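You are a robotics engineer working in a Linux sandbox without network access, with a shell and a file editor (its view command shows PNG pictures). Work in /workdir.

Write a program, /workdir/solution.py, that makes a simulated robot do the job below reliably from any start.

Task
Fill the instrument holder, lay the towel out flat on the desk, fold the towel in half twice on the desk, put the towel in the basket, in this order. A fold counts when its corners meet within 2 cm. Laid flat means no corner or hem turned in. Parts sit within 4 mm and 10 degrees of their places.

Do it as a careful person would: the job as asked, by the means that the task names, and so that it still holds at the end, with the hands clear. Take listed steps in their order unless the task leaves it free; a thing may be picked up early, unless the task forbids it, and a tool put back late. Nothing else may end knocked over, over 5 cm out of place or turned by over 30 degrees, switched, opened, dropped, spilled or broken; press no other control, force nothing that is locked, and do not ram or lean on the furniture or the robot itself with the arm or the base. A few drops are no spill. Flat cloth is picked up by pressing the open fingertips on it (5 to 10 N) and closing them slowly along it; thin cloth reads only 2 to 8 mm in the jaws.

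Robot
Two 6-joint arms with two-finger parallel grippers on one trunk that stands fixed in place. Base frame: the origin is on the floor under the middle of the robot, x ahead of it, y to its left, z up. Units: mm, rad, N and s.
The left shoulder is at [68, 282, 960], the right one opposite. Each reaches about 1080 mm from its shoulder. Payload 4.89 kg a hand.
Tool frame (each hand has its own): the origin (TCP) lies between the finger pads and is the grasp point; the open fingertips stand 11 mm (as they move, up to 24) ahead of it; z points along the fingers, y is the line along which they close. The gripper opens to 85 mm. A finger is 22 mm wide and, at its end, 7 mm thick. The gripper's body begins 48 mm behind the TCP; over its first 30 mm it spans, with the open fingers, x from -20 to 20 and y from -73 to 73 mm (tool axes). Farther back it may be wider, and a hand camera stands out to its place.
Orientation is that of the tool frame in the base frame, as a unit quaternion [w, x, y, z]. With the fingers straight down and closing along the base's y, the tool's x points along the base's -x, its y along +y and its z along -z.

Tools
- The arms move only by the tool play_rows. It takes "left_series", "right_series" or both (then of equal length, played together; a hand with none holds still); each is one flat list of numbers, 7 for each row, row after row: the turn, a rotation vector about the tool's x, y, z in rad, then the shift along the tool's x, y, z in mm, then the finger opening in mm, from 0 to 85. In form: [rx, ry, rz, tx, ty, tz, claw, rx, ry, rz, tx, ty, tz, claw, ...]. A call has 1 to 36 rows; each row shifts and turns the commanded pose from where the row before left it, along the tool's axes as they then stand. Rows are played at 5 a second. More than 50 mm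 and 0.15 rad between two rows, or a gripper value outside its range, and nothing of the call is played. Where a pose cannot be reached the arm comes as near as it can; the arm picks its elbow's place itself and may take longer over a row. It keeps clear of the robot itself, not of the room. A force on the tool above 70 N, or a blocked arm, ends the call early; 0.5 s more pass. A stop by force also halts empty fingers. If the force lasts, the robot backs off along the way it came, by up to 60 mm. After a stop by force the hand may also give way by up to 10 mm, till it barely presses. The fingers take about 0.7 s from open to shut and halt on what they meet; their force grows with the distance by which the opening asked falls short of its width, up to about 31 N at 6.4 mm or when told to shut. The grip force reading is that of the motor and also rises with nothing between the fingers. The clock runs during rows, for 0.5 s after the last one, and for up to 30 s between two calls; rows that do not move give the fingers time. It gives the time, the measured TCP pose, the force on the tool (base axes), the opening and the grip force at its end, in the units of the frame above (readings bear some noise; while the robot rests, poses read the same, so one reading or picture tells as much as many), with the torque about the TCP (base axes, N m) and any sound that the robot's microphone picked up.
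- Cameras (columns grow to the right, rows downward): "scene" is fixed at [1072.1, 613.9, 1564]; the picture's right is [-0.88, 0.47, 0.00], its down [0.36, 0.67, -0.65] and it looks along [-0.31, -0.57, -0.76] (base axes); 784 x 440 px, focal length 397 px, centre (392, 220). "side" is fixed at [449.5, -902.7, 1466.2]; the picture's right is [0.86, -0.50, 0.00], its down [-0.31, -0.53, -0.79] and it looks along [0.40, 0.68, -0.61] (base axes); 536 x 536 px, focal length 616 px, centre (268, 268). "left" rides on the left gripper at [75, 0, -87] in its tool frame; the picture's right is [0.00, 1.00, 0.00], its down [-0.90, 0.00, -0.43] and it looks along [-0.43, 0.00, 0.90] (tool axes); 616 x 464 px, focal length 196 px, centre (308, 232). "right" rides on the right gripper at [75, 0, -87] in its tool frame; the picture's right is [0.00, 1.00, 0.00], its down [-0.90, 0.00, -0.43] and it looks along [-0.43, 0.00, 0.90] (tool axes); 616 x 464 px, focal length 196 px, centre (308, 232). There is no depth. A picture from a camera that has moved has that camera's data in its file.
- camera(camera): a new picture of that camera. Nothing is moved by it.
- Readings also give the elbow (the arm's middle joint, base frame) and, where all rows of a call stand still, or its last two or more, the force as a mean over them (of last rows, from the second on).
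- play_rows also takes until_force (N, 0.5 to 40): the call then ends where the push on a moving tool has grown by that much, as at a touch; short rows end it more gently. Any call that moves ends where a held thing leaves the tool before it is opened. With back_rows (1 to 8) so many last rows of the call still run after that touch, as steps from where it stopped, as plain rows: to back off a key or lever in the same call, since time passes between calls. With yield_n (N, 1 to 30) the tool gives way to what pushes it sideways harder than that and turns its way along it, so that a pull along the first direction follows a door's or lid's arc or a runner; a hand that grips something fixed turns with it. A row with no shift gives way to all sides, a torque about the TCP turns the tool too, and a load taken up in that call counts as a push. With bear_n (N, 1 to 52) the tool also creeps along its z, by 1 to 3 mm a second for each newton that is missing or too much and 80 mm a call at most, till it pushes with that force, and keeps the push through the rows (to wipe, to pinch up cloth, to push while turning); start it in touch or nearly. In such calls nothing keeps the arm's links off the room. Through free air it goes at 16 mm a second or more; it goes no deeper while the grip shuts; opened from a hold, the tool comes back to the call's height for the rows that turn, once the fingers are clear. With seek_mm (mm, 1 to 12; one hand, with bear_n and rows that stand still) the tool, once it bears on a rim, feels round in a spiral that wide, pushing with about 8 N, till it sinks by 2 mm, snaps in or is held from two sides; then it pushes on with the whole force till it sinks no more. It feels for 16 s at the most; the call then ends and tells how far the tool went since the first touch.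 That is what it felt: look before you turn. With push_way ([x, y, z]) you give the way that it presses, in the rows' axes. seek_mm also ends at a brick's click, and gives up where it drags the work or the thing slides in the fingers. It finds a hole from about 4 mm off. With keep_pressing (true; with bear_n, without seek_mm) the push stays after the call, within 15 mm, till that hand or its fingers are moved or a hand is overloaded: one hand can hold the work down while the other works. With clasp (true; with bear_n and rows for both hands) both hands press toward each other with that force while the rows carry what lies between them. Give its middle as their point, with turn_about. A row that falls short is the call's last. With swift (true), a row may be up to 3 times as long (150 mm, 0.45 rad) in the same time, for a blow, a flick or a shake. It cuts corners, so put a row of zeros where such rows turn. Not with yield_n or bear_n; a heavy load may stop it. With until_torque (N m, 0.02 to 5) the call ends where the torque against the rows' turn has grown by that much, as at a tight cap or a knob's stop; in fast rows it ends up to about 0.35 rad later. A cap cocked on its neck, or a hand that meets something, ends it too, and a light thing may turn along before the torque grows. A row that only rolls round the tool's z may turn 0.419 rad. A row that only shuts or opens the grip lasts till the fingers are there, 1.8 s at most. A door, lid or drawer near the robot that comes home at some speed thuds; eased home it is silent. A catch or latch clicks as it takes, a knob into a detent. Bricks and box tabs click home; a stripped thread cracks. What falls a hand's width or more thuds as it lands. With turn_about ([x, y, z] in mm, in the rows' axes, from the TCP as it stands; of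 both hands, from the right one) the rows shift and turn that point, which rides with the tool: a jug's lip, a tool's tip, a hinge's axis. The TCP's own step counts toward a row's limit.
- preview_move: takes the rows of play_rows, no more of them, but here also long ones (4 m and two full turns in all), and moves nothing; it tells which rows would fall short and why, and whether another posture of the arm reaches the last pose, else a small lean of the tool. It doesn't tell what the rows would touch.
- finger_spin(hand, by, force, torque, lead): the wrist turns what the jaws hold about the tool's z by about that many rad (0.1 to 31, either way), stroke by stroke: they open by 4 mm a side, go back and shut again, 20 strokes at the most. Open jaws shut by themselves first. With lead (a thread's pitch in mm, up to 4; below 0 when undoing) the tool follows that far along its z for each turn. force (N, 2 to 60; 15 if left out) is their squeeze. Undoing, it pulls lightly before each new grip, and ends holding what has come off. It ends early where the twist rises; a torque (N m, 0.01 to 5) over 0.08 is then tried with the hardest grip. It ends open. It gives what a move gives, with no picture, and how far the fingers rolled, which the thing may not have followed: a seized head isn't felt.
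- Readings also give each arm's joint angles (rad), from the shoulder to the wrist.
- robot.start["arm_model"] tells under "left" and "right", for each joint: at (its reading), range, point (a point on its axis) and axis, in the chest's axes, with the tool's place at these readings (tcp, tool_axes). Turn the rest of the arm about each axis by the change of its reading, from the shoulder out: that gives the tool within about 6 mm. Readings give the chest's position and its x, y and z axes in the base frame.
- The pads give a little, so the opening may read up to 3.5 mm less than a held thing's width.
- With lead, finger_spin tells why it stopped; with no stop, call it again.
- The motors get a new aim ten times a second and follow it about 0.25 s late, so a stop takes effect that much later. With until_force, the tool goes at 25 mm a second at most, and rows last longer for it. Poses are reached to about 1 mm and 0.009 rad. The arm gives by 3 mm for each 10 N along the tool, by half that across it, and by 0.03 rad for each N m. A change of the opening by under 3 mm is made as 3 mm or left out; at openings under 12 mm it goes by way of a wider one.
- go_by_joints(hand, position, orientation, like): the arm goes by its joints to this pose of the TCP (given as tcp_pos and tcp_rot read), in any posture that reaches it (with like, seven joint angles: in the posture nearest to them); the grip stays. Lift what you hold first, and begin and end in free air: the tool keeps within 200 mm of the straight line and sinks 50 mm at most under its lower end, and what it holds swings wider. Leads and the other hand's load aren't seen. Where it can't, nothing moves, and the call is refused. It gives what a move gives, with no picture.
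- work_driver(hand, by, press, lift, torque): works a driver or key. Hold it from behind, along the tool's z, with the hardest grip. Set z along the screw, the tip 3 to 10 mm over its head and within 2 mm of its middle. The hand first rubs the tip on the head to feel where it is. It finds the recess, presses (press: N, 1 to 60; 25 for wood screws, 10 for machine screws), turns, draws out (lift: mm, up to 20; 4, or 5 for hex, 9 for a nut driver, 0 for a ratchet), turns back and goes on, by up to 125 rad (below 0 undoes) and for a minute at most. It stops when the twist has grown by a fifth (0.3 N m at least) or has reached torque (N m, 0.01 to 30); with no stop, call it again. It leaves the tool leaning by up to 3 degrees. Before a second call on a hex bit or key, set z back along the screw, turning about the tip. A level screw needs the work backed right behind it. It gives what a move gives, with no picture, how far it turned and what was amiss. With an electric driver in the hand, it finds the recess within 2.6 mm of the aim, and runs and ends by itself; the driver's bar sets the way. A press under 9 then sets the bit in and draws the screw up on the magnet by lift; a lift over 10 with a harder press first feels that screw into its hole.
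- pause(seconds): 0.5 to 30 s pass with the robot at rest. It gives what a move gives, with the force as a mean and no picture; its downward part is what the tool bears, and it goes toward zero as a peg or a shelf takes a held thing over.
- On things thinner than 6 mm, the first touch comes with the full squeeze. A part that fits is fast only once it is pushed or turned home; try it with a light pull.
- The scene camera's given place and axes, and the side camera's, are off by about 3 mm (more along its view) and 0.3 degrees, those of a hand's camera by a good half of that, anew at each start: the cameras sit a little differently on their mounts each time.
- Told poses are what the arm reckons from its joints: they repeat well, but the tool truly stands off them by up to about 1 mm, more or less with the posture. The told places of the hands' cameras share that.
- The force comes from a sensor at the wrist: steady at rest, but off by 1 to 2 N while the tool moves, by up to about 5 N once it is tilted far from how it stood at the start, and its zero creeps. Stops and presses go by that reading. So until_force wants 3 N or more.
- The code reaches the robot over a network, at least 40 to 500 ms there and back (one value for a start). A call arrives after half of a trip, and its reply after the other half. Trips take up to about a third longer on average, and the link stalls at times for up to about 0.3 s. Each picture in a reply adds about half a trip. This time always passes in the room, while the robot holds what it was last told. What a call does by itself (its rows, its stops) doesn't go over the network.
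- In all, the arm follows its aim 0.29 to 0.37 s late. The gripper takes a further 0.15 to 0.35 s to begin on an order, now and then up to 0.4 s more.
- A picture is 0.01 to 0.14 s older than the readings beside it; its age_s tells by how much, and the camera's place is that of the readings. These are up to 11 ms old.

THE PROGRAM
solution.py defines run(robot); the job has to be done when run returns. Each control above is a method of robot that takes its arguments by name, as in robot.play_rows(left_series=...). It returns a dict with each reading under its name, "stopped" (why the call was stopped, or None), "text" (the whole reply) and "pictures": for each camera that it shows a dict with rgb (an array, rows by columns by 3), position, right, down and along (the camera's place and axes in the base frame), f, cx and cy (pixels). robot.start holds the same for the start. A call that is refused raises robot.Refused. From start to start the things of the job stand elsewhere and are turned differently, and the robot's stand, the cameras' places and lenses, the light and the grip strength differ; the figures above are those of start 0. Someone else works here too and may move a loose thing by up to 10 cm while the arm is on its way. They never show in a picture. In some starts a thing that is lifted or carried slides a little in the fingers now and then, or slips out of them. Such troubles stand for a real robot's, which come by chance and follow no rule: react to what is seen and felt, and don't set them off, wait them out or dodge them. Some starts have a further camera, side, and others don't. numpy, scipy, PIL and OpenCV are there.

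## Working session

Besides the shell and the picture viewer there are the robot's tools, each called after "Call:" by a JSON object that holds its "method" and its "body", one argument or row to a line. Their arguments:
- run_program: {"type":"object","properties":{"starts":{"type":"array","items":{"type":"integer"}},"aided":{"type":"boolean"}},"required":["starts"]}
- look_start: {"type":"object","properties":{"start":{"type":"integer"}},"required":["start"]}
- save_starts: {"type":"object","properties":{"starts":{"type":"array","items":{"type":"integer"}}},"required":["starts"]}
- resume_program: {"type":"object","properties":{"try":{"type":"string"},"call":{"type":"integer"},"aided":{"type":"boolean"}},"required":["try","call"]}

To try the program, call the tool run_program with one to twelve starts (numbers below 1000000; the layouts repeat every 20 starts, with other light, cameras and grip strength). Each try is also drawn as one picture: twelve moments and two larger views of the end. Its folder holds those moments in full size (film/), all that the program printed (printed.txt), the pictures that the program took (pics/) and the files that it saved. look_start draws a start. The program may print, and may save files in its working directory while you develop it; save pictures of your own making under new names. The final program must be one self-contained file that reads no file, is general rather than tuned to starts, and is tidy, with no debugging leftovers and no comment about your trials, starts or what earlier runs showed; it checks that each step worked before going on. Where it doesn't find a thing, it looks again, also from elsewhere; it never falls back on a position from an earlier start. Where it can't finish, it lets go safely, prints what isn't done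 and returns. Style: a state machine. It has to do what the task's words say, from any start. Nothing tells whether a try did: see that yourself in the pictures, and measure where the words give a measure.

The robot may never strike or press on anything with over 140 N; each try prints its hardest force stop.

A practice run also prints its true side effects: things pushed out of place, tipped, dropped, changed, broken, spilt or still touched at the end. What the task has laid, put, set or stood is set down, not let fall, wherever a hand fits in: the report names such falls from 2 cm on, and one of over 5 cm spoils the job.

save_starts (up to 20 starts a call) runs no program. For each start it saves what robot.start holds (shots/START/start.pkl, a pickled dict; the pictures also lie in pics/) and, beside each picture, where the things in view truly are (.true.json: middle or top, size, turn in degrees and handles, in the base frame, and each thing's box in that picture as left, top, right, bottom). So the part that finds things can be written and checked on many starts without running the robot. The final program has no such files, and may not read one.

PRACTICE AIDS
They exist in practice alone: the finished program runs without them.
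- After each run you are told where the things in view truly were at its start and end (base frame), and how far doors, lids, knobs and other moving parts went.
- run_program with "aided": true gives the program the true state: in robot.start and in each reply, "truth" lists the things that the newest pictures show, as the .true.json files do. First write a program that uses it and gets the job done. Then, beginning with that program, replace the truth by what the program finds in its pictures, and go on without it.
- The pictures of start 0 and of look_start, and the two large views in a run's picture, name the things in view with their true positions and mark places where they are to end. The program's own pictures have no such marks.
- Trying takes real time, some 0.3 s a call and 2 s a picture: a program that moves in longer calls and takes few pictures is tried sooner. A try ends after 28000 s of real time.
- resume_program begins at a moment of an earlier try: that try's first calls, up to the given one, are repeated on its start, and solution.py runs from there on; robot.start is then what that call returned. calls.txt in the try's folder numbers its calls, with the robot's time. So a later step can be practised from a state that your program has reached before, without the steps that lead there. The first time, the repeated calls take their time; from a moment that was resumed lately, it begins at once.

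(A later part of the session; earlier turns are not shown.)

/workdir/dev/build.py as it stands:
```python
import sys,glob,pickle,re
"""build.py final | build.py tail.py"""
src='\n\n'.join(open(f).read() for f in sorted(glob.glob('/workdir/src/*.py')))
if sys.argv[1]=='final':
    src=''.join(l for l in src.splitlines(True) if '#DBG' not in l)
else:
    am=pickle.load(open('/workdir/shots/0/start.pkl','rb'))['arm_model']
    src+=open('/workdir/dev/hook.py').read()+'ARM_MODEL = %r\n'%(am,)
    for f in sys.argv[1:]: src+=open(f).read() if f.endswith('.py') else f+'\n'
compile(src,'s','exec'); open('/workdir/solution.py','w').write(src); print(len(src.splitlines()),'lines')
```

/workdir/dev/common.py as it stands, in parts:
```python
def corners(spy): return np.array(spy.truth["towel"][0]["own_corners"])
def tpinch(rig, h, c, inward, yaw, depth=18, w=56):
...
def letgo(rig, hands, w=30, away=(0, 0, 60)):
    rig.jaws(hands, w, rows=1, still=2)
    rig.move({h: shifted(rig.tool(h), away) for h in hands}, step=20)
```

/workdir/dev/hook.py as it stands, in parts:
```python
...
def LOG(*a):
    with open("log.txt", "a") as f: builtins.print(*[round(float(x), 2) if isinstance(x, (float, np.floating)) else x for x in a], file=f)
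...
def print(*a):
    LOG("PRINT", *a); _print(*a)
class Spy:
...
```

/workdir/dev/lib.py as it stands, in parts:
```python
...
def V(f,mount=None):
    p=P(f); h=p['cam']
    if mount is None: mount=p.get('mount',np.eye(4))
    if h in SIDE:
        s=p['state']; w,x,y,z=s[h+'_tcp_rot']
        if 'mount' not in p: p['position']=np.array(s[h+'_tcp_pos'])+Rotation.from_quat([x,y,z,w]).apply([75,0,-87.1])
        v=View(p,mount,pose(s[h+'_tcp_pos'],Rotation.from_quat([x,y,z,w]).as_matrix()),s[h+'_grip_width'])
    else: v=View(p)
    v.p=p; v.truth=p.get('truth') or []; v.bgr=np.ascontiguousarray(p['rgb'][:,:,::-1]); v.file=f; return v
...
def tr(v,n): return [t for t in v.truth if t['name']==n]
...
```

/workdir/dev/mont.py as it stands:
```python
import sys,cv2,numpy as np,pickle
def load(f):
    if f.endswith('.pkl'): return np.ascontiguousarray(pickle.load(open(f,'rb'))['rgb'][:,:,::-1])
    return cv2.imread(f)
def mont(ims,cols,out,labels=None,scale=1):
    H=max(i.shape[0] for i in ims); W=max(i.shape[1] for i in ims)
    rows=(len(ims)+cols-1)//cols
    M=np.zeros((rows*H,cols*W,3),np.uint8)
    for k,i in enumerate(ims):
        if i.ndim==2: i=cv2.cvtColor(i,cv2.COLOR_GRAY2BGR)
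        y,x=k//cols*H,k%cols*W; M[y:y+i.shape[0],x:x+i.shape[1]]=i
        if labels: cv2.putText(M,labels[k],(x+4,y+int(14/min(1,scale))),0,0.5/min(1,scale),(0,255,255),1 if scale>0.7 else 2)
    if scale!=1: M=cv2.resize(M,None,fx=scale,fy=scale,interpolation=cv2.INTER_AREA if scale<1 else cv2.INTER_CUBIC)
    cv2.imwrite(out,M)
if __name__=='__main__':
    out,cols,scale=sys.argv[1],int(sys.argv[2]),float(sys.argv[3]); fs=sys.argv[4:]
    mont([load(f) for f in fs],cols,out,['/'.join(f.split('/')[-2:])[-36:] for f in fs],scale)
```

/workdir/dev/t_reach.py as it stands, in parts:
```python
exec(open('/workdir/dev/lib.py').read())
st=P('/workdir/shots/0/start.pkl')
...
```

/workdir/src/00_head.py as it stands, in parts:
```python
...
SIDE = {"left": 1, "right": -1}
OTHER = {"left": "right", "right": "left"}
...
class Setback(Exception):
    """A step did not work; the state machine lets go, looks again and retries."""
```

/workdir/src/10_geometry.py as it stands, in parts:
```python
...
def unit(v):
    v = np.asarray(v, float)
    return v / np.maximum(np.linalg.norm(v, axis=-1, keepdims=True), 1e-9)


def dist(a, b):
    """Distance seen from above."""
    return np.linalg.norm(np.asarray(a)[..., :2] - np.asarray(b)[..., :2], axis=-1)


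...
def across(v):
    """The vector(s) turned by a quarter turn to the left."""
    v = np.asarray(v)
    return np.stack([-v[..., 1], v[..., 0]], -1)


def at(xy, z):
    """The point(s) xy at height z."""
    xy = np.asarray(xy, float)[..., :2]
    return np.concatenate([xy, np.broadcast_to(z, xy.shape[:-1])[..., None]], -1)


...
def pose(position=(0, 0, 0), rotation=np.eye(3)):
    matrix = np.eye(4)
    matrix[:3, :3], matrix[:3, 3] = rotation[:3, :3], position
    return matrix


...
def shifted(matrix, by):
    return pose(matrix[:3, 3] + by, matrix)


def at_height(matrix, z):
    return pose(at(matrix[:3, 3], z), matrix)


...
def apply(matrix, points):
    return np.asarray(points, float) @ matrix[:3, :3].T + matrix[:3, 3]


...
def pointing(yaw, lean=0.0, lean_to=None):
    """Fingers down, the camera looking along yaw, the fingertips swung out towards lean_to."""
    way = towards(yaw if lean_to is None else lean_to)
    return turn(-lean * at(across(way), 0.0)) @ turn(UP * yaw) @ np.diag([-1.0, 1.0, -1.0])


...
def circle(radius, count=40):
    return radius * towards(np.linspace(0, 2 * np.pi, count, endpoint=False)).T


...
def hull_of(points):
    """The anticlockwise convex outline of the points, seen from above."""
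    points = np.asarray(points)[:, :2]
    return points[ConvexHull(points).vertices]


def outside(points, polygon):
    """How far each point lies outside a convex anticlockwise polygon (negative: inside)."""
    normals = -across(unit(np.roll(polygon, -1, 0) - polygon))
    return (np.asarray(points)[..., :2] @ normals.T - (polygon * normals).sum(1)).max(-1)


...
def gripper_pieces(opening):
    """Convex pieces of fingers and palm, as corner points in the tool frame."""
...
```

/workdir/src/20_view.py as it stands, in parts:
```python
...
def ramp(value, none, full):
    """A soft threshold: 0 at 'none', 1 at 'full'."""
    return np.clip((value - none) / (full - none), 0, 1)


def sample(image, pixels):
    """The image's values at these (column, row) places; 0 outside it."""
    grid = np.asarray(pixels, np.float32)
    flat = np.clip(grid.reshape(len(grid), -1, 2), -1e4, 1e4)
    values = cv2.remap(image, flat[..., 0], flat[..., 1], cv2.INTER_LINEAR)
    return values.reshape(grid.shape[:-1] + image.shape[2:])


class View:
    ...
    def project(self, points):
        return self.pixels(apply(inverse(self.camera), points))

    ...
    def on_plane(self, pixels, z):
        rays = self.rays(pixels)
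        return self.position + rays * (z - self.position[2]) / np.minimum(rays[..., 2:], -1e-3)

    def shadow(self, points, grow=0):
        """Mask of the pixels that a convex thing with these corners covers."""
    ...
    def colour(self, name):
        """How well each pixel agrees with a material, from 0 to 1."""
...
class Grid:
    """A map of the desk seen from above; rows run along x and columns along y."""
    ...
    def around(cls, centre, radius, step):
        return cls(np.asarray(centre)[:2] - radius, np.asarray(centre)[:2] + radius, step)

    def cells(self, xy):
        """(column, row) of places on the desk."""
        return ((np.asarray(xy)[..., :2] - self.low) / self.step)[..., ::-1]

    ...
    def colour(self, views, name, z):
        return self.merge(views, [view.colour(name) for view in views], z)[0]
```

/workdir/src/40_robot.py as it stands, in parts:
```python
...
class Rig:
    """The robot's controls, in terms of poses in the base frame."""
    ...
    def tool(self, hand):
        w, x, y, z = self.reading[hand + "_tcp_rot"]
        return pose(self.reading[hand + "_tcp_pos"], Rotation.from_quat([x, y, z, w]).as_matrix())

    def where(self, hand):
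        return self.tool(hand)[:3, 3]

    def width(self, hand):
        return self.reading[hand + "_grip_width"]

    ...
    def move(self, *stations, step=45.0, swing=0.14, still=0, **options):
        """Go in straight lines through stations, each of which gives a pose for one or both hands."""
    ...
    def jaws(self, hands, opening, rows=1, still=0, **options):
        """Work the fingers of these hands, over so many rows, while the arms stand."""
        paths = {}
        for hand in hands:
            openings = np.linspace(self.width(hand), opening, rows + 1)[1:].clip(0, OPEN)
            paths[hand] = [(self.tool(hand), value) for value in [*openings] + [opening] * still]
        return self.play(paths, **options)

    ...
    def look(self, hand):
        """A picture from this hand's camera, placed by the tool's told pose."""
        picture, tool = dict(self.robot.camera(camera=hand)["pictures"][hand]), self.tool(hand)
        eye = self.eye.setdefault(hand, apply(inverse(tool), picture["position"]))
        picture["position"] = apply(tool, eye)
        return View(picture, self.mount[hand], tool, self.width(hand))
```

View /workdir/v/a.png

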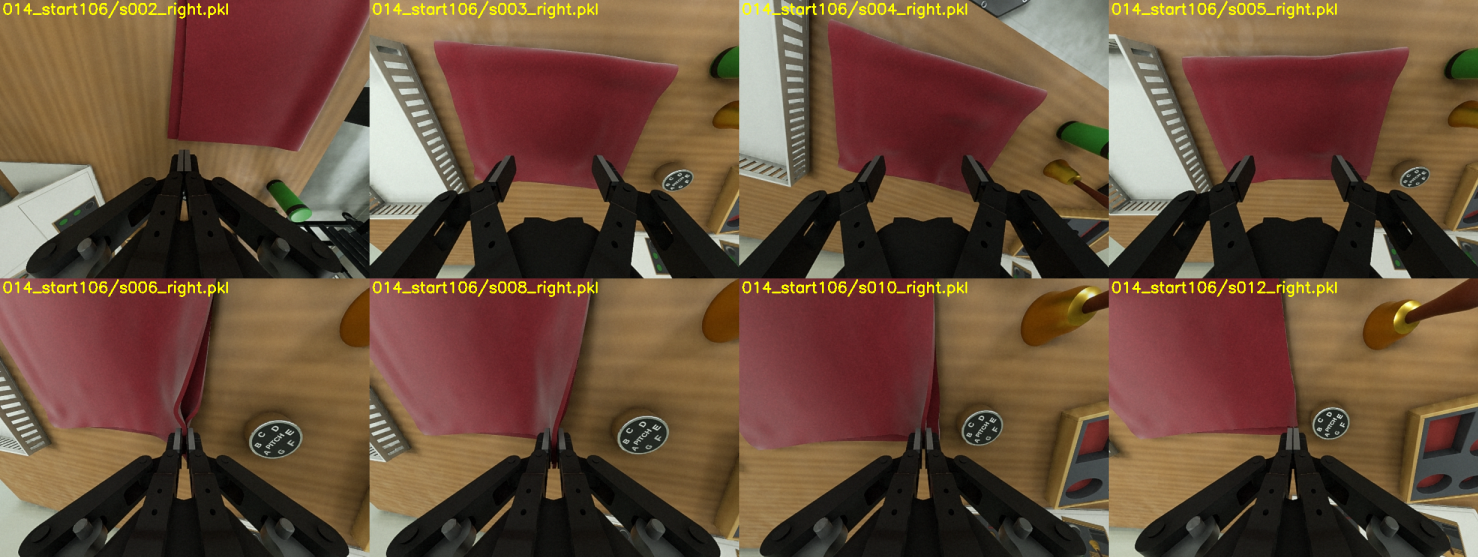

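```bash
cd /workdir
cat >> dev/common.py <<'E'
def pinch3(rig, goals, w, force=6, high=830):
    for h in goals: rig.claw[h] = w
    rig.move({h: at_height(g, high) for h, g in goals.items()}, {h: at_height(g, 776) for h, g in goals.items()})
    rig.jaws(list(goals), w, rows=2, bear_n=force)
    rig.jaws(list(goals), 0, rows=3, still=2, bear_n=force)
E
cat > dev/e6.py <<'E'
def run(robot):
    spy = Spy(robot); rig = spy.rig = Rig(spy)
    rig.look("left"); C = corners(spy); near = {"left": 1, "right": 0}
    R = lambda h, t: pointing(-1.57 * SIDE[h], t, 0)
    for cycle in range(4):
        for _ in range(2):
            if max(abs(C[near[h], 0] - 575) for h in SIDE) < 5: break
            G = {h: pose(at(C[near[h]], 0) * (0, 1, 0) + (670, -25 * SIDE[h], 772), R(h, 0)) for h in SIDE}
            rig.claw.update(left=14, right=14)
            rig.move({h: at_height(G[h], 840) for h in SIDE}, G); rig.jaws(list(SIDE), 14, rows=2, bear_n=5)
            rig.move({h: shifted(rig.tool(h), (1.15 * (575 - C[near[h], 0]), 0, 0)) for h in SIDE}, step=10, bear_n=5)
            rig.move({h: at_height(G[h], 840) for h in SIDE}); rig.look("left"); C0, C = C, corners(spy); LOG("REL slide", C0[:2, 0], C[:2])
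        iy = (8, 20)[cycle % 2]
        G = {h: pose((592, C[near[h], 1] - iy * SIDE[h], 744), R(h, 0.8)) @ pose((0, 0, -24)) for h in SIDE}
        rig.claw.update(left=56, right=56)
        rig.move({h: shifted(G[h], (-45, 0, 60)) for h in SIDE}, {h: shifted(G[h], (-35, 0, 0)) for h in SIDE}, G, step=25, still=1)
        rig.jaws(list(SIDE), 0, rows=3, still=2); w0 = [rig.width(h) for h in SIDE]; rig.look("left")
        mv = lambda dx, z, t: {h: pose((592 + dx, G[h][1, 3], 740 + z), R(h, t)) @ pose((0, 0, -24)) for h in SIDE}
        rig.move(mv(5, 30, 0.7), mv(60, 90, 0.4), mv(120, 105, 0.1), mv(180, 70, 0), mv(220, 35, 0), mv(240, 14, 0), step=25, still=2)
        rig.look("left"); H = corners(spy); T = {h: rig.where(h) for h in SIDE}; w1 = [rig.width(h) for h in SIDE]
        letgo(rig, list(SIDE), 16, (10, 0, 70)); rig.look("left"); C0, C = C, corners(spy)
        for i, h in enumerate(SIDE): LOG("REL clamp", iy, h, "over", 595 - C0[near[h], 0], w0[i], w1[i], "held", (H[near[h]] - T[h]) * (1, SIDE[h], 1), "after", (C[near[h]] - at(T[h], 740)) * (1, SIDE[h], 1))
        s, d, w = -1, 25, 32
        G = {h: pose(C[near[h]] + (s * (d - w / 2), -7 * SIDE[h], 0), R(h, 0)) for h in SIDE}
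        pinch3(rig, G, w, 5); w0 = [rig.width(h) for h in SIDE]
        mv = lambda f, z: {h: at_height(pose(G[h][:3, 3] + (f * (600 - G[h][0, 3]), 0, 0), R(h, 0)), 763 + z) for h in SIDE}
        rig.move(mv(.05, 30), mv(.25, 80), mv(.5, 95), mv(.75, 70), mv(.93, 35), mv(1, 12), step=25, still=2)
        rig.look("left"); H = corners(spy); T = {h: rig.where(h) for h in SIDE}; w1 = [rig.width(h) for h in SIDE]
        letgo(rig, list(SIDE), 16, (s * 10, 0, 70)); rig.look("left"); C = corners(spy)
        for i, h in enumerate(SIDE): LOG("REL pinch", h, w0[i], w1[i], "held", (H[near[h]] - T[h]) * (s, SIDE[h], 1), "after", (C[near[h]] - at(T[h], 740)) * (s, SIDE[h], 1))
E
python3 dev/build.py dev/common.py dev/e6.py
```

```text
802 lines
```

Call:
{"method": "resume_program", "body": {
  "try": "009_start106",
  "call": 21,
  "aided": true
}}

```text
start 106: the program ran to its end; ended at 286 s after 100 calls; force stops 0; side effects: none; picture: runs/015_start106/film.png
truly, at the start (base frame, mm): instrument holder middle [908.0, 352.0, 751.0], turned 17.0 degrees; tone block middle [703.0, 457.0, 758.0], turned -16.0 degrees; cowbell middle [732.0, 333.0, 755.0], turned -97.0 degrees; pitch pipe middle [852.0, 105.0, 752.0], turned 155.0 degrees; hand bell middle [734.0, 156.0, 786.0], turned 105.0 degrees; tube shaker middle [647.0, 198.0, 775.0], turned 69.0 degrees; tube shaker middle [664.0, 104.0, 775.0], turned 94.0 degrees; towel middle [769.0, -125.0, 764.0], its own corners [[826.0, -143.0, 743.0], [880.0, -45.0, 749.0], [773.0, -32.0, 746.0], [612.0, -228.0, 757.0]], 24% lying open; desk top [940.0, -50.0, 740.0], turned -90.0 degrees; basket top [790.0, -420.0, 744.0], turned -90.0 degrees
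truly, at the end (base frame, mm): instrument holder middle [908.0, 352.0, 751.0], turned 17.0 degrees; tone block middle [703.0, 457.0, 758.0], turned -16.0 degrees; cowbell middle [732.0, 333.0, 755.0], turned -97.0 degrees; pitch pipe middle [852.0, 105.0, 752.0], turned 155.0 degrees; hand bell middle [734.0, 156.0, 786.0], turned 105.0 degrees; tube shaker middle [647.0, 198.0, 775.0], turned 69.0 degrees; tube shaker middle [664.0, 104.0, 775.0], turned 94.0 degrees; towel middle [798.0, -141.0, 743.0], its own corners [[573.0, -292.0, 743.0], [585.0, -7.0, 757.0], [1021.0, 15.0, 745.0], [1021.0, -281.0, 747.0]], 98% lying open; desk top [940.0, -50.0, 740.0], turned -90.0 degrees; basket top [790.0, -420.0, 744.0], turned -90.0 degrees; basket middle [790.0, -420.0, 760.0], turned -90.0 degrees
```

```bash
cd /workdir; grep -h -A1 "REL" runs/015*/log.txt | grep -v "#\|--";  sed -n 2,20p runs/015*/log.txt | grep -v REL | cut -c1-170; python3 dev/mont.py v/a.png 4 0.6 runs/015*/s00{2,3,4,5}_left.pkl
```

```text
REL slide [606. 609.] [[ 571. -284.  748.]
 [ 571.    8.  745.]]
REL clamp 8 left over 24.0 3.3 2.7 held [ 0.6  8.4 -1.6] after [27.6  7.4  9. ]
REL clamp 8 right over 24.0 2.7 2.4 held [ 0.2  8.1 -6.4] after [18.2  7.1  9. ]
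REL pinch left 3.6 2.4 held [-20.3 -15.9 -24. ] after [14.7  6.1 16. ]
REL pinch right 3.6 3.3 held [ -0.    6.3 -24.3] after [30.   5.3  4. ]
REL slide [570. 585.] [[ 573. -283.  744.]
 [ 584.    7.  756.]]
REL slide [573. 584.] [[ 573. -284.  744.]
 [ 574.    2.  755.]]
REL clamp 20 left over 21.0 3.3 2.7 held [ 0.3 21.6 -5.8] after [20.3 22.6  9. ]
REL clamp 20 right over 22.0 3.3 2.7 held [ 0.1 20.7 -6.1] after [17.1 20.7  9. ]
REL pinch left 0.0 0.0 held [-54.5  -9.1 -68.3] after [-54.5  -9.1   8. ]
REL pinch right 3.6 3.3 held [ -0.3   6.5 -22.1] after [-39.3  11.5  21. ]
REL slide [843. 860.] [[ 843. -290.  761.]
 [ 860.  -11.  748.]]
REL slide [843. 860.] [[ 843. -290.  761.]
 [ 860.  -11.  748.]]
REL clamp 8 left over -265.0 0.0 0.0 held [ 28.1   7.5 -29.4] after [28.1  7.5  8. ]
REL clamp 8 right over -248.0 0.0 0.0 held [ 15.7   8.9 -26.7] after [14.7  9.9 12. ]
REL pinch left 3.3 2.4 held [-21.4  -7.4 -23.6] after [13.6 10.6 20. ]
REL pinch right 3.3 3.3 held [ -0.5   6.9 -17.9] after [24.5  6.9  5. ]
REL slide [576. 587.] [[ 576. -293.  745.]
 [ 570.  -13.  758.]]
REL slide [576. 570.] [[ 576. -293.  745.]
 [ 573.  -11.  758.]]
REL clamp 20 left over 22.0 3.6 3.3 held [ 0.4 22.8  0.8] after [28.4 24.8  9. ]
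REL clamp 20 right over 19.0 3.3 2.7 held [ 0.4 21.3 -6.8] after [18.4 21.3  8. ]
REL pinch left 3.9 3.3 held [-18.3 -14.6 -23.8] after [15.7  7.4 17. ]
REL pinch right 3.3 3.3 held [  0.2   6.1 -23.4] after [27.2  6.1  3. ]
  #2 play_ t=71.8 rt=7 25  L [669.5, -14.6, 771.6] F[0.9, -0.2, 0.6] w14.4 R [671.5, -259.5, 772.0] F[0.1, 0.0, 0.4] w13.5 
  #3 play_ t=73.2 rt=10 2 {'bear_n': 5} L [669.2, -14.7, 768.2] F[1.24, -0.07, 0.54] w14.4 R [671.3, -259.7, 769.0] F[0.3, 0.28, 0.67] w13.5 
  #4 play_ t=75.1 rt=14 4 {'bear_n': 5} L [631.2, -14.6, 767.3] F[2.3, 0.5, 4.6] w14.4 R [635.4, -260.0, 767.4] F[1.6, 0.6, 2.7] w13.5 
  #5 play_ t=76.7 rt=17 2  L [669.8, -13.8, 837.6] F[0.1, 0.4, -0.2] w14.4 R [670.0, -260.0, 838.4] F[-0.3, -0.5, -0.4] w13.5 
  #6 snap s002_left ([[571.0, -284.0, 748.0], [571.0, 8.0, 745.0], [1026.0, 15.0, 745.0], [1026.0, -279.0, 747.0]], 0.99, 748.0)
 [ 571.    8.  745.]]
  #7 play_ t=80.7 rt=22 12  L [574.7, -0.3, 760.4] F[-1.0, 0.4, -1.1] w56.1 R [574.2, -275.9, 761.6] F[1.7, -1.4, 0.5] w56.4 
  #8 play_ t=84.4 rt=29 5  L [574.7, -0.3, 760.9] F[-0.31, 0.29, -0.31] w3.3 R [574.2, -275.9, 761.7] F[1.64, -1.32, 0.46] w2.7 
  #9 snap s003_left ([[579.0, -284.0, 757.0], [578.0, 8.0, 758.0], [1025.0, 15.0, 744.0], [1026.0, -279.0, 747.0]], 0.99, 758.0)
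  #10 play_ t=89.8 rt=49 19  L [832.4, -0.4, 777.6] F[-0.38, 0.24, 1.15] w2.7 R [831.8, -275.9, 777.4] F[0.01, 0.11, 0.15] w2.4 
  #11 snap s004_left ([[832.0, -284.0, 771.0], [833.0, 8.0, 776.0], [1026.0, 15.0, 744.0], [1026.0, -279.0, 747.0]], 0.69, 776.0)
  #12 play_ t=92.5 rt=57 3  L [832.4, -0.4, 777.7] F[-0.12, 0.09, 0.57] w15.9 R [831.8, -275.9, 777.5] F[-0.27, -0.14, -0.07] w15.6 
  #13 play_ t=94.5 rt=61 4  L [842.7, -0.2, 847.4] F[-0.3, 0.2, 0.1] w15.9 R [842.0, -275.4, 847.5] F[-0.2, -0.7, 0.2] w15.6 
  #14 snap s005_left ([[850.0, -283.0, 749.0], [860.0, 7.0, 749.0], [1026.0, 15.0, 744.0], [1026.0, -279.0, 747.0]], 0.69, 759.0)
  #15 play_ t=96.8 rt=64 3  L [850.5, -0.1, 776.1] F[1.0, -0.3, -0.3] w32.1 R [841.1, -276.4, 776.2] F[0.0, -0.1, 0.0] w31.5 
  #16 play_ t=98.3 rt=66 2 {'bear_n': 5} L [850.6, -0.0, 772.2] F[0.82, 0.37, 0.24] w32.1 R [841.1, -276.1, 772.2] F[0.4, -0.35, 0.79] w31.5 
```

View /workdir/v/a.png

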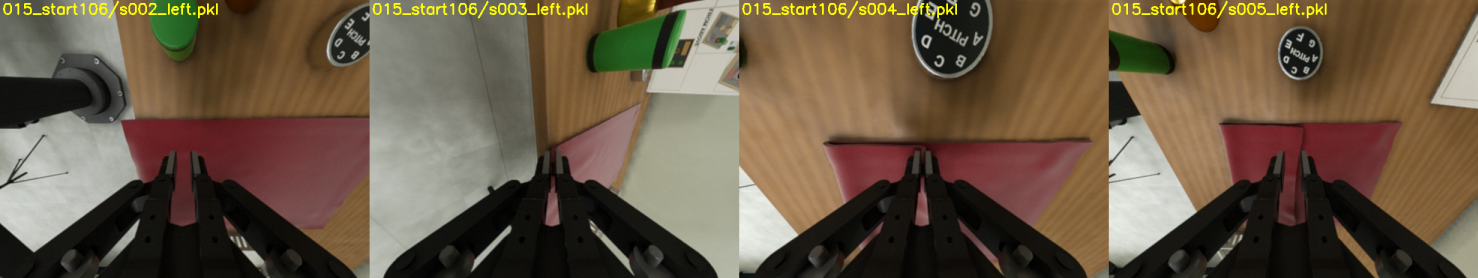

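```bash
cd /workdir
cat > src/35_cloth.py <<'E'
# ------------------------------------------------------------------ the towel in pictures

class Corner:
    """A tip of the towel's outline.  'merit' is high for a clean, square corner of one layer."""

    def __init__(self, place, edges, merit):
        self.place, self.edges, self.merit = place, edges, merit
        self.inward = unit(edges[0] + edges[1])


def fit_line(points):
    """A point of the best line through the points, and its direction from first to last."""
    middle = points.mean(0)
    way = np.linalg.svd(points - middle, full_matrices=False)[2][0]
    return middle, way if way @ (points[-1] - points[0]) > 0 else -way


def crossing(first, second):
    (a, u), (b, v) = first, second
    return a + u * ((b - a) @ across(v)) / (u @ across(v) or 1e-6)


class Cloth:
    """The towel's outline in one picture, laid on the level z."""
    length, width = 450.0, 298.0
    spacing = 2.0

    def __init__(self, view, z, hidden=()):
        """hidden: corner points of things that may hide the towel, or be taken for it."""
        self.view, self.z = view, z
        self.free = view.free.copy()
        for thing in hidden:
            self.free *= 1 - view.shadow(thing, grow=2)
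        red = view.colour("red") * self.free
        _, labels, stats, _ = cv2.connectedComponentsWithStats(
            cv2.morphologyEx(np.uint8(red > 0.5), cv2.MORPH_OPEN, np.ones((3, 3))))
        if len(stats) < 2 or stats[1:, 4].max() < 500:
            raise Setback("the towel is not in view")
        near = ndimage.binary_dilation(labels == 1 + stats[1:, 4].argmax(), iterations=3)
        fine = cv2.resize(red * near, None, fx=3, fy=3, interpolation=cv2.INTER_LINEAR)
        contours = cv2.findContours(np.uint8(fine > 0.5), cv2.RETR_EXTERNAL, cv2.CHAIN_APPROX_NONE)[0]
        points = view.on_plane((max(contours, key=len)[:, 0] - 1) / 3, z).clip(-2500, 2500)
        points = ndimage.gaussian_filter1d(points, 1.5, axis=0, mode="wrap")
        self.area = (across(points) * np.roll(points, -1, 0)).sum() / 2
        if self.area < 0:
            self.area, points = -self.area, points[::-1]
        run = np.r_[0, np.cumsum(dist(points[1:], points[:-1]))]
        marks = np.arange(0, run[-1], self.spacing)
        self.outline = np.stack([np.interp(marks, run, values) for values in points.T], 1)
        self.sure = sample(cv2.erode(self.free, np.ones((7, 7)), borderValue=0),
                           view.project(at(self.outline, z))) > 0.5
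        moments = cv2.moments(np.float32(self.outline))
        self.middle = np.array([moments["m10"], moments["m01"]]) / moments["m00"]

    def stretch(self, index, first, last):
        """Indices of the outline from 'first' to 'last' mm after the given point."""
        return (index + np.linspace(first, last, 1 + int(abs(last - first) / self.spacing))
                / self.spacing).round().astype(int) % len(self.outline)

    def roughness(self, place, edges):
        """How much the shading varies just inside a corner: folds and other layers show."""
        steps = np.arange(7.0, 44.0, 3.0)
        inside = [place + a * edges[0] + b * edges[1] for a in steps for b in steps if a + b < 54]
        return np.std(sample(self.view.light, self.view.project(at(inside, self.z))))

    def corners(self):
        """The tips of the outline, the most corner-like first."""
        shift = int(22 / self.spacing)
        before, after = (unit(np.roll(self.outline, way * shift, 0) - self.outline) for way in (1, -1))
        angle = np.arctan2((across(after) * before).sum(1), (after * before).sum(1)) % (2 * np.pi)
        sharpest = ndimage.minimum_filter1d(angle, 2 * shift + 1, mode="wrap")
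        found = []
        for index in np.flatnonzero((angle == sharpest) & (angle < 2.45)):
            if not self.sure[self.stretch(index, -20, 20)].all():
                continue
            lines = [fit_line(self.outline[self.stretch(index, 6 * way, 30 * way)]) for way in (-1, 1)]
            place, edges = crossing(*lines), [way for _, way in lines]
            blunt = dist(self.outline, place).min()
            straight = []
            for way, (point, edge) in zip((-1, 1), lines):
                off = abs((self.outline[self.stretch(index, 0, 120 * way)] - point) @ across(edge))
                run = np.arange(len(off)) * self.spacing
                straight.append(run[off > 2.5 + 0.12 * run].min(initial=120))
            merit = (ramp(abs(np.arccos(edges[0] @ edges[1]) - 1.53), 0.85, 0.15)
                     * ramp(blunt, 14, 4) * ramp(min(straight), 0, 60)
                     * (0.3 + 0.7 * ramp(self.roughness(place, edges), 0.22, 0.05)))
            found.append(Corner(place if blunt < 5 else self.outline[index], edges, merit))
        return sorted(found, key=lambda corner: -corner.merit)

    def quad(self):
        """Four corners, anticlockwise from the near right one, and how far the outline strays.

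        Returns the corners, how much of each is missing, and the largest bulge or dent of a side.
        """
        box = hull_of(cv2.boxPoints(cv2.minAreaRect(np.float32(self.outline))).astype(float))
        outward = unit(unit(box - np.roll(box, 1, 0)) + unit(box - np.roll(box, -1, 0)))
        outward = np.roll(outward, -outward.sum(1).argmin(), 0)
        corners = np.array([
            crossing(*(fit_line(self.outline[self.stretch(index, 22 * way, 70 * way)]) for way in (-1, 1)))
            for index in (self.outline @ outward.T).argmax(0)])
        missing = np.array([dist(self.outline, corner).min() for corner in corners])
        return corners, missing, abs(outside(self.outline, corners)).max()
E
cat > dev/t_cloth.py <<'E'
exec(open('/workdir/dev/lib.py').read())
def other(v):
    s=v.p['state']; h=OTHER[v.p['cam']]; w,x,y,z=s[h+'_tcp_rot']; T=pose(s[h+'_tcp_pos'],Rotation.from_quat([x,y,z,w]).as_matrix())
    return [apply(T,p) for p in gripper_pieces(s[h+'_grip_width'])] if T[2,3]<900 else []
def top(v,c,z=744,r=280,step=1.6):
    g=Grid.around(c,r,step); im=sample(v.bgr,v.project(at(g.xy,z))); return g,np.ascontiguousarray(im)
def show(f,z=744,r=280,step=1.6,quad=False):
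    v=V(f)
    try: c=Cloth(v,z,other(v))
    except Setback as e: print(f,e); return v.bgr[::2,::2]
    g,im=top(v,c.middle,z,r,step); I=lambda p:tuple(int(x) for x in g.cells(p).round())
    for p,s in zip(c.outline[::2],c.sure[::2]): cv2.circle(im,I(p),0,(0,255,0) if s else (255,0,0),-1)
    C=np.array(tr(v,'towel')[0]['own_corners']) if tr(v,'towel') else np.zeros((0,3))
    for p in C: cv2.circle(im,I(p),2,(255,255,0),-1)
    im=np.ascontiguousarray(im[::-1,::-1]); J=lambda p:(im.shape[1]-1-I(p)[0],im.shape[0]-1-I(p)[1])
    if quad:
        q,m,s=c.quad(); print(f[-32:],'sides',dist(q,np.roll(q,-1,0)).round(),'miss',m.round(1),'stray %.1f'%s,'area %.3f'%(c.area/450/298),'err',[(p-C[dist(C,p).argmin(),:2]).round().tolist() for p in q if len(C) and dist(C,p).min()<40])
        for p in q: cv2.circle(im,J(p),3,(0,255,255),1)
    else:
      for k in c.corners():
        cv2.line(im,J(k.place),J(k.place+25*k.inward),(0,255,255),1); cv2.putText(im,'%d/%d'%(100*k.merit,100*c.roughness(k.place,k.edges)),J(k.place-14*k.inward+[0,30]),0,0.38,(255,255,255),1)
    return im
if __name__=='__main__':
    q=sys.argv[1]=='q'; fs=sys.argv[2:]
    mont([show(f,quad=q) for f in fs],5,'/workdir/v/a.png',['/'.join(f.split('/')[-2:])[:-4] for f in fs])
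E
python3 dev/t_cloth.py q runs/008_start{6,46,50}/s006_left.pkl runs/009_start{6,46,66,106}/s006_left.pkl runs/009_start{6,66,106}/s010_right.pkl;  python3 dev/t_cloth.py c runs/007_start{10,30,50}/s004_left.pkl runs/008_start{6,46,50}/s001_left.pkl runs/009_start{6,26,66,86}/s001_left.pkl runs/006_start{0,2,5,9,13}/s03_left.pkl
```

```text
Traceback (most recent call last):
  File "/workdir/dev/t_cloth.py", line 25, in <module>
    mont([show(f,quad=q) for f in fs],5,'/workdir/v/a.png',['/'.join(f.split('/')[-2:])[:-4] for f in fs])
          ~~~~^^^^^^^^^^
  File "/workdir/dev/t_cloth.py", line 9, in show
    try: c=Cloth(v,z,other(v))
           ~~~~~^^^^^^^^^^^^^^
  File "/workdir/src/35_cloth.py", line 44, in __init__
    self.area = (across(points) * np.roll(points, -1, 0)).sum() / 2
                 ~~~~~~~~~~~~~~~^~~~~~~~~~~~~~~~~~~~~~~~
ValueError: operands could not be broadcast together with shapes (1999,2) (1999,3) 
Traceback (most recent call last):
  File "/workdir/dev/t_cloth.py", line 25, in <module>
    mont([show(f,quad=q) for f in fs],5,'/workdir/v/a.png',['/'.join(f.split('/')[-2:])[:-4] for f in fs])
          ~~~~^^^^^^^^^^
  File "/workdir/dev/t_cloth.py", line 9, in show
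    try: c=Cloth(v,z,other(v))
           ~~~~~^^^^^^^^^^^^^^
  File "/workdir/src/35_cloth.py", line 44, in __init__
    self.area = (across(points) * np.roll(points, -1, 0)).sum() / 2
                 ~~~~~~~~~~~~~~~^~~~~~~~~~~~~~~~~~~~~~~~
ValueError: operands could not be broadcast together with shapes (1447,2) (1447,3) 
```

View /workdir/v/a.png

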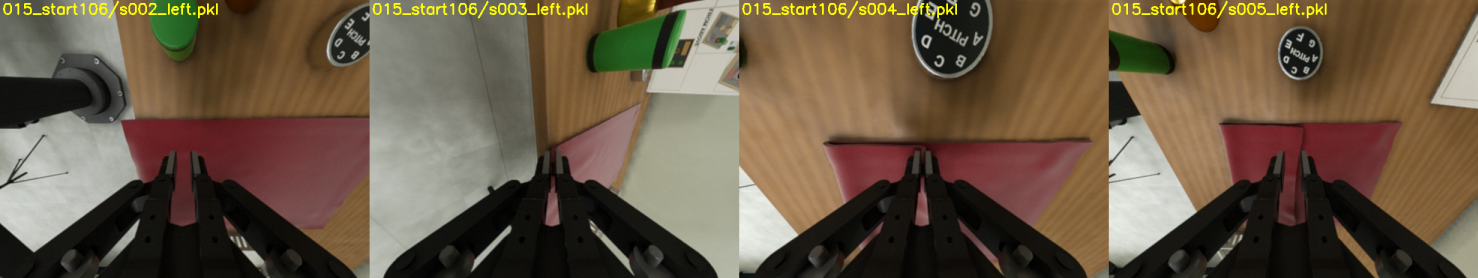

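```bash
cd /workdir && sed -i 's|- 1) / 3, z).clip(-2500, 2500)|- 1) / 3, z)[:, :2].clip(-2500, 2500)|' src/35_cloth.py && python3 dev/t_cloth.py q runs/008_start{6,46,50}/s006_left.pkl runs/009_start{6,46,66,106}/s006_left.pkl runs/009_start{6,66,106}/s010_right.pkl &&  python3 dev/t_cloth.py c runs/007_start{10,30,50}/s004_left.pkl runs/008_start{6,46,50}/s001_left.pkl runs/009_start{6,26,66,86}/s001_left.pkl runs/006_start{0,2,5,9,13}/s03_left.pkl
```

```text
runs/008_start6/s006_left.pkl sides [358. 298. 447. 304.] miss [5.  2.  1.9 4. ] stray 106.5 area 0.787 err [[-0.0, -6.0], [-0.0, -2.0], [-1.0, 2.0]]
runs/008_start46/s006_left.pkl sides [373. 302. 446. 299.] miss [11.1  4.1  3.   4.6] stray 103.1 area 0.792 err [[-12.0, -1.0], [-5.0, -4.0], [-2.0, 3.0]]
runs/008_start50/s006_left.pkl sides [357. 307. 459. 306.] miss [5.6 1.1 4.6 3.6] stray 108.7 area 0.822 err [[-3.0, -8.0], [8.0, -2.0], [1.0, 1.0]]
runs/009_start6/s006_left.pkl sides [374. 296. 442. 304.] miss [6.1 1.9 5.7 5. ] stray 95.1 area 0.775 err [[-4.0, -6.0], [4.0, -9.0], [-2.0, 1.0]]
runs/009_start46/s006_left.pkl sides [349. 299. 396. 296.] miss [ 0.3  5.1 11.8  3.4] stray 107.9 area 0.727 err [[31.0, -7.0], [-1.0, 7.0], [-2.0, 0.0]]
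runs/009_start66/s006_left.pkl sides [392. 300. 461. 301.] miss [14.3  3.2 15.2  4.8] stray 105.2 area 0.783 err [[-16.0, -5.0], [8.0, -1.0], [-5.0, -2.0]]
runs/009_start106/s006_left.pkl sides [370. 303. 462. 301.] miss [11.5  2.5 20.2  4.3] stray 103.4 area 0.774 err [[-9.0, -4.0], [18.0, -1.0], [-2.0, 0.0]]
runs/009_start6/s010_right.pkl sides [214. 314. 200. 308.] miss [ 1.7  5.1 21.3  1.8] stray 27.2 area 0.459 err [[5.0, -1.0], [-2.0, 37.0]]
runs/009_start66/s010_right.pkl sides [206. 293. 218. 314.] miss [0.4 1.2 1.  2.5] stray 19.7 area 0.480 err [[-0.0, -1.0], [13.0, 1.0]]
runs/009_start106/s010_right.pkl sides [233. 296. 230. 315.] miss [4.9 3.4 2.7 1.2] stray 8.1 area 0.513 err [[8.0, -6.0], [-5.0, 1.0]]
```

View /workdir/v/a.png

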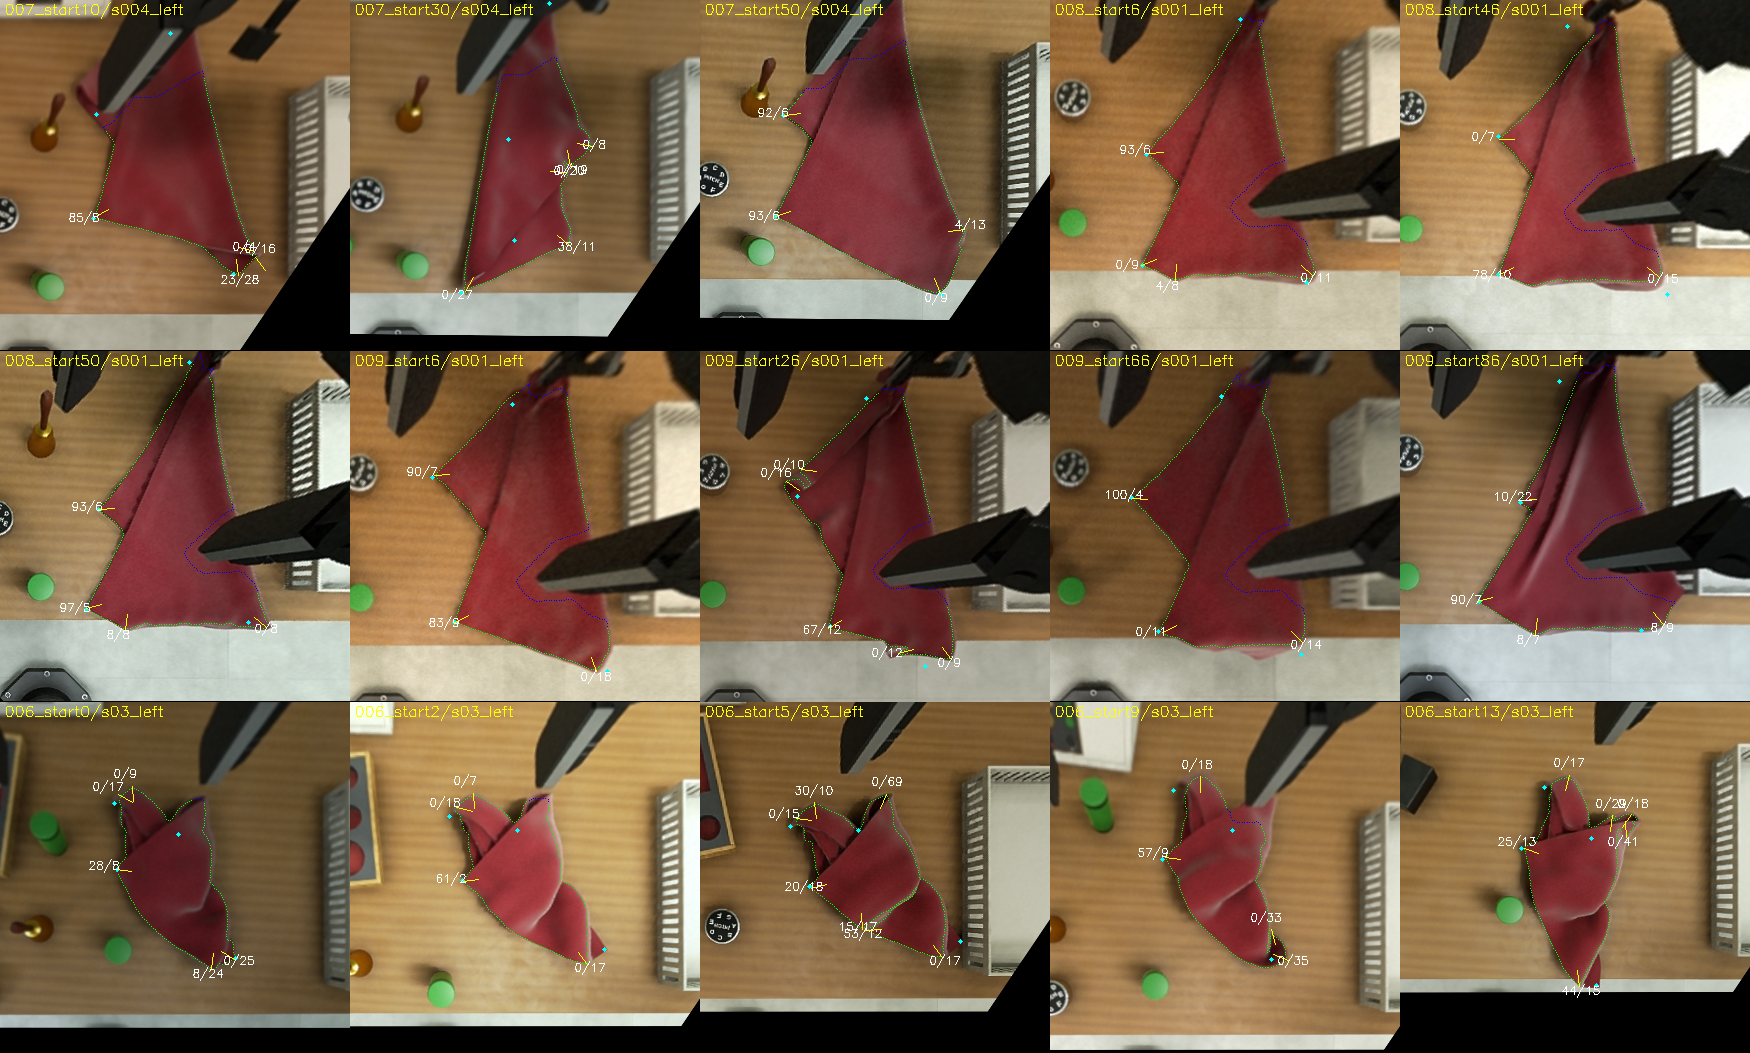

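```bash
cd /workdir && cat > dev/t_col.py <<'E'
exec(open('/workdir/dev/lib.py').read())
fs=[f'runs/006_start{s}/s03_left.pkl' for s in (0,2,5,9,13)]+[f'runs/009_start{s}/s018_right.pkl' for s in (6,66)]+['runs/009_start106/s009_left.pkl','runs/009_start46/s011_right.pkl','runs/014_start106/s002_right.pkl']
ims=[];im2=[]
for f in fs:
    v=V(f); im=np.full((300,340,3),255,np.uint8); m=(v.free>0)&(v.rgb.max(2)>25)
    x=((v.red[m]+0.8)*170).astype(int).clip(0,339); y=(299-(v.blue[m]+0.5)*200).astype(int).clip(0,299)
    im[y,x]=v.bgr[m]
    for a in np.arange(-0.8,1.2,0.2): cv2.line(im,(int((a+.8)*170),0),(int((a+.8)*170),299),(200,200,0) if abs(a)>.01 else (255,0,0))
    for a in np.arange(-0.4,1,0.2): cv2.line(im,(0,int(299-(a+.5)*200)),(339,int(299-(a+.5)*200)),(200,200,0) if abs(a)>.01 else (255,0,0))
    ims.append(im); im2.append(cv2.resize(v.bgr,(340,256)))
mont(ims[:5]+im2[:5]+ims[5:]+im2[5:],5,'v/a.png',scale=0.85)
E
python3 dev/t_col.py
```

```text
(no output)
```

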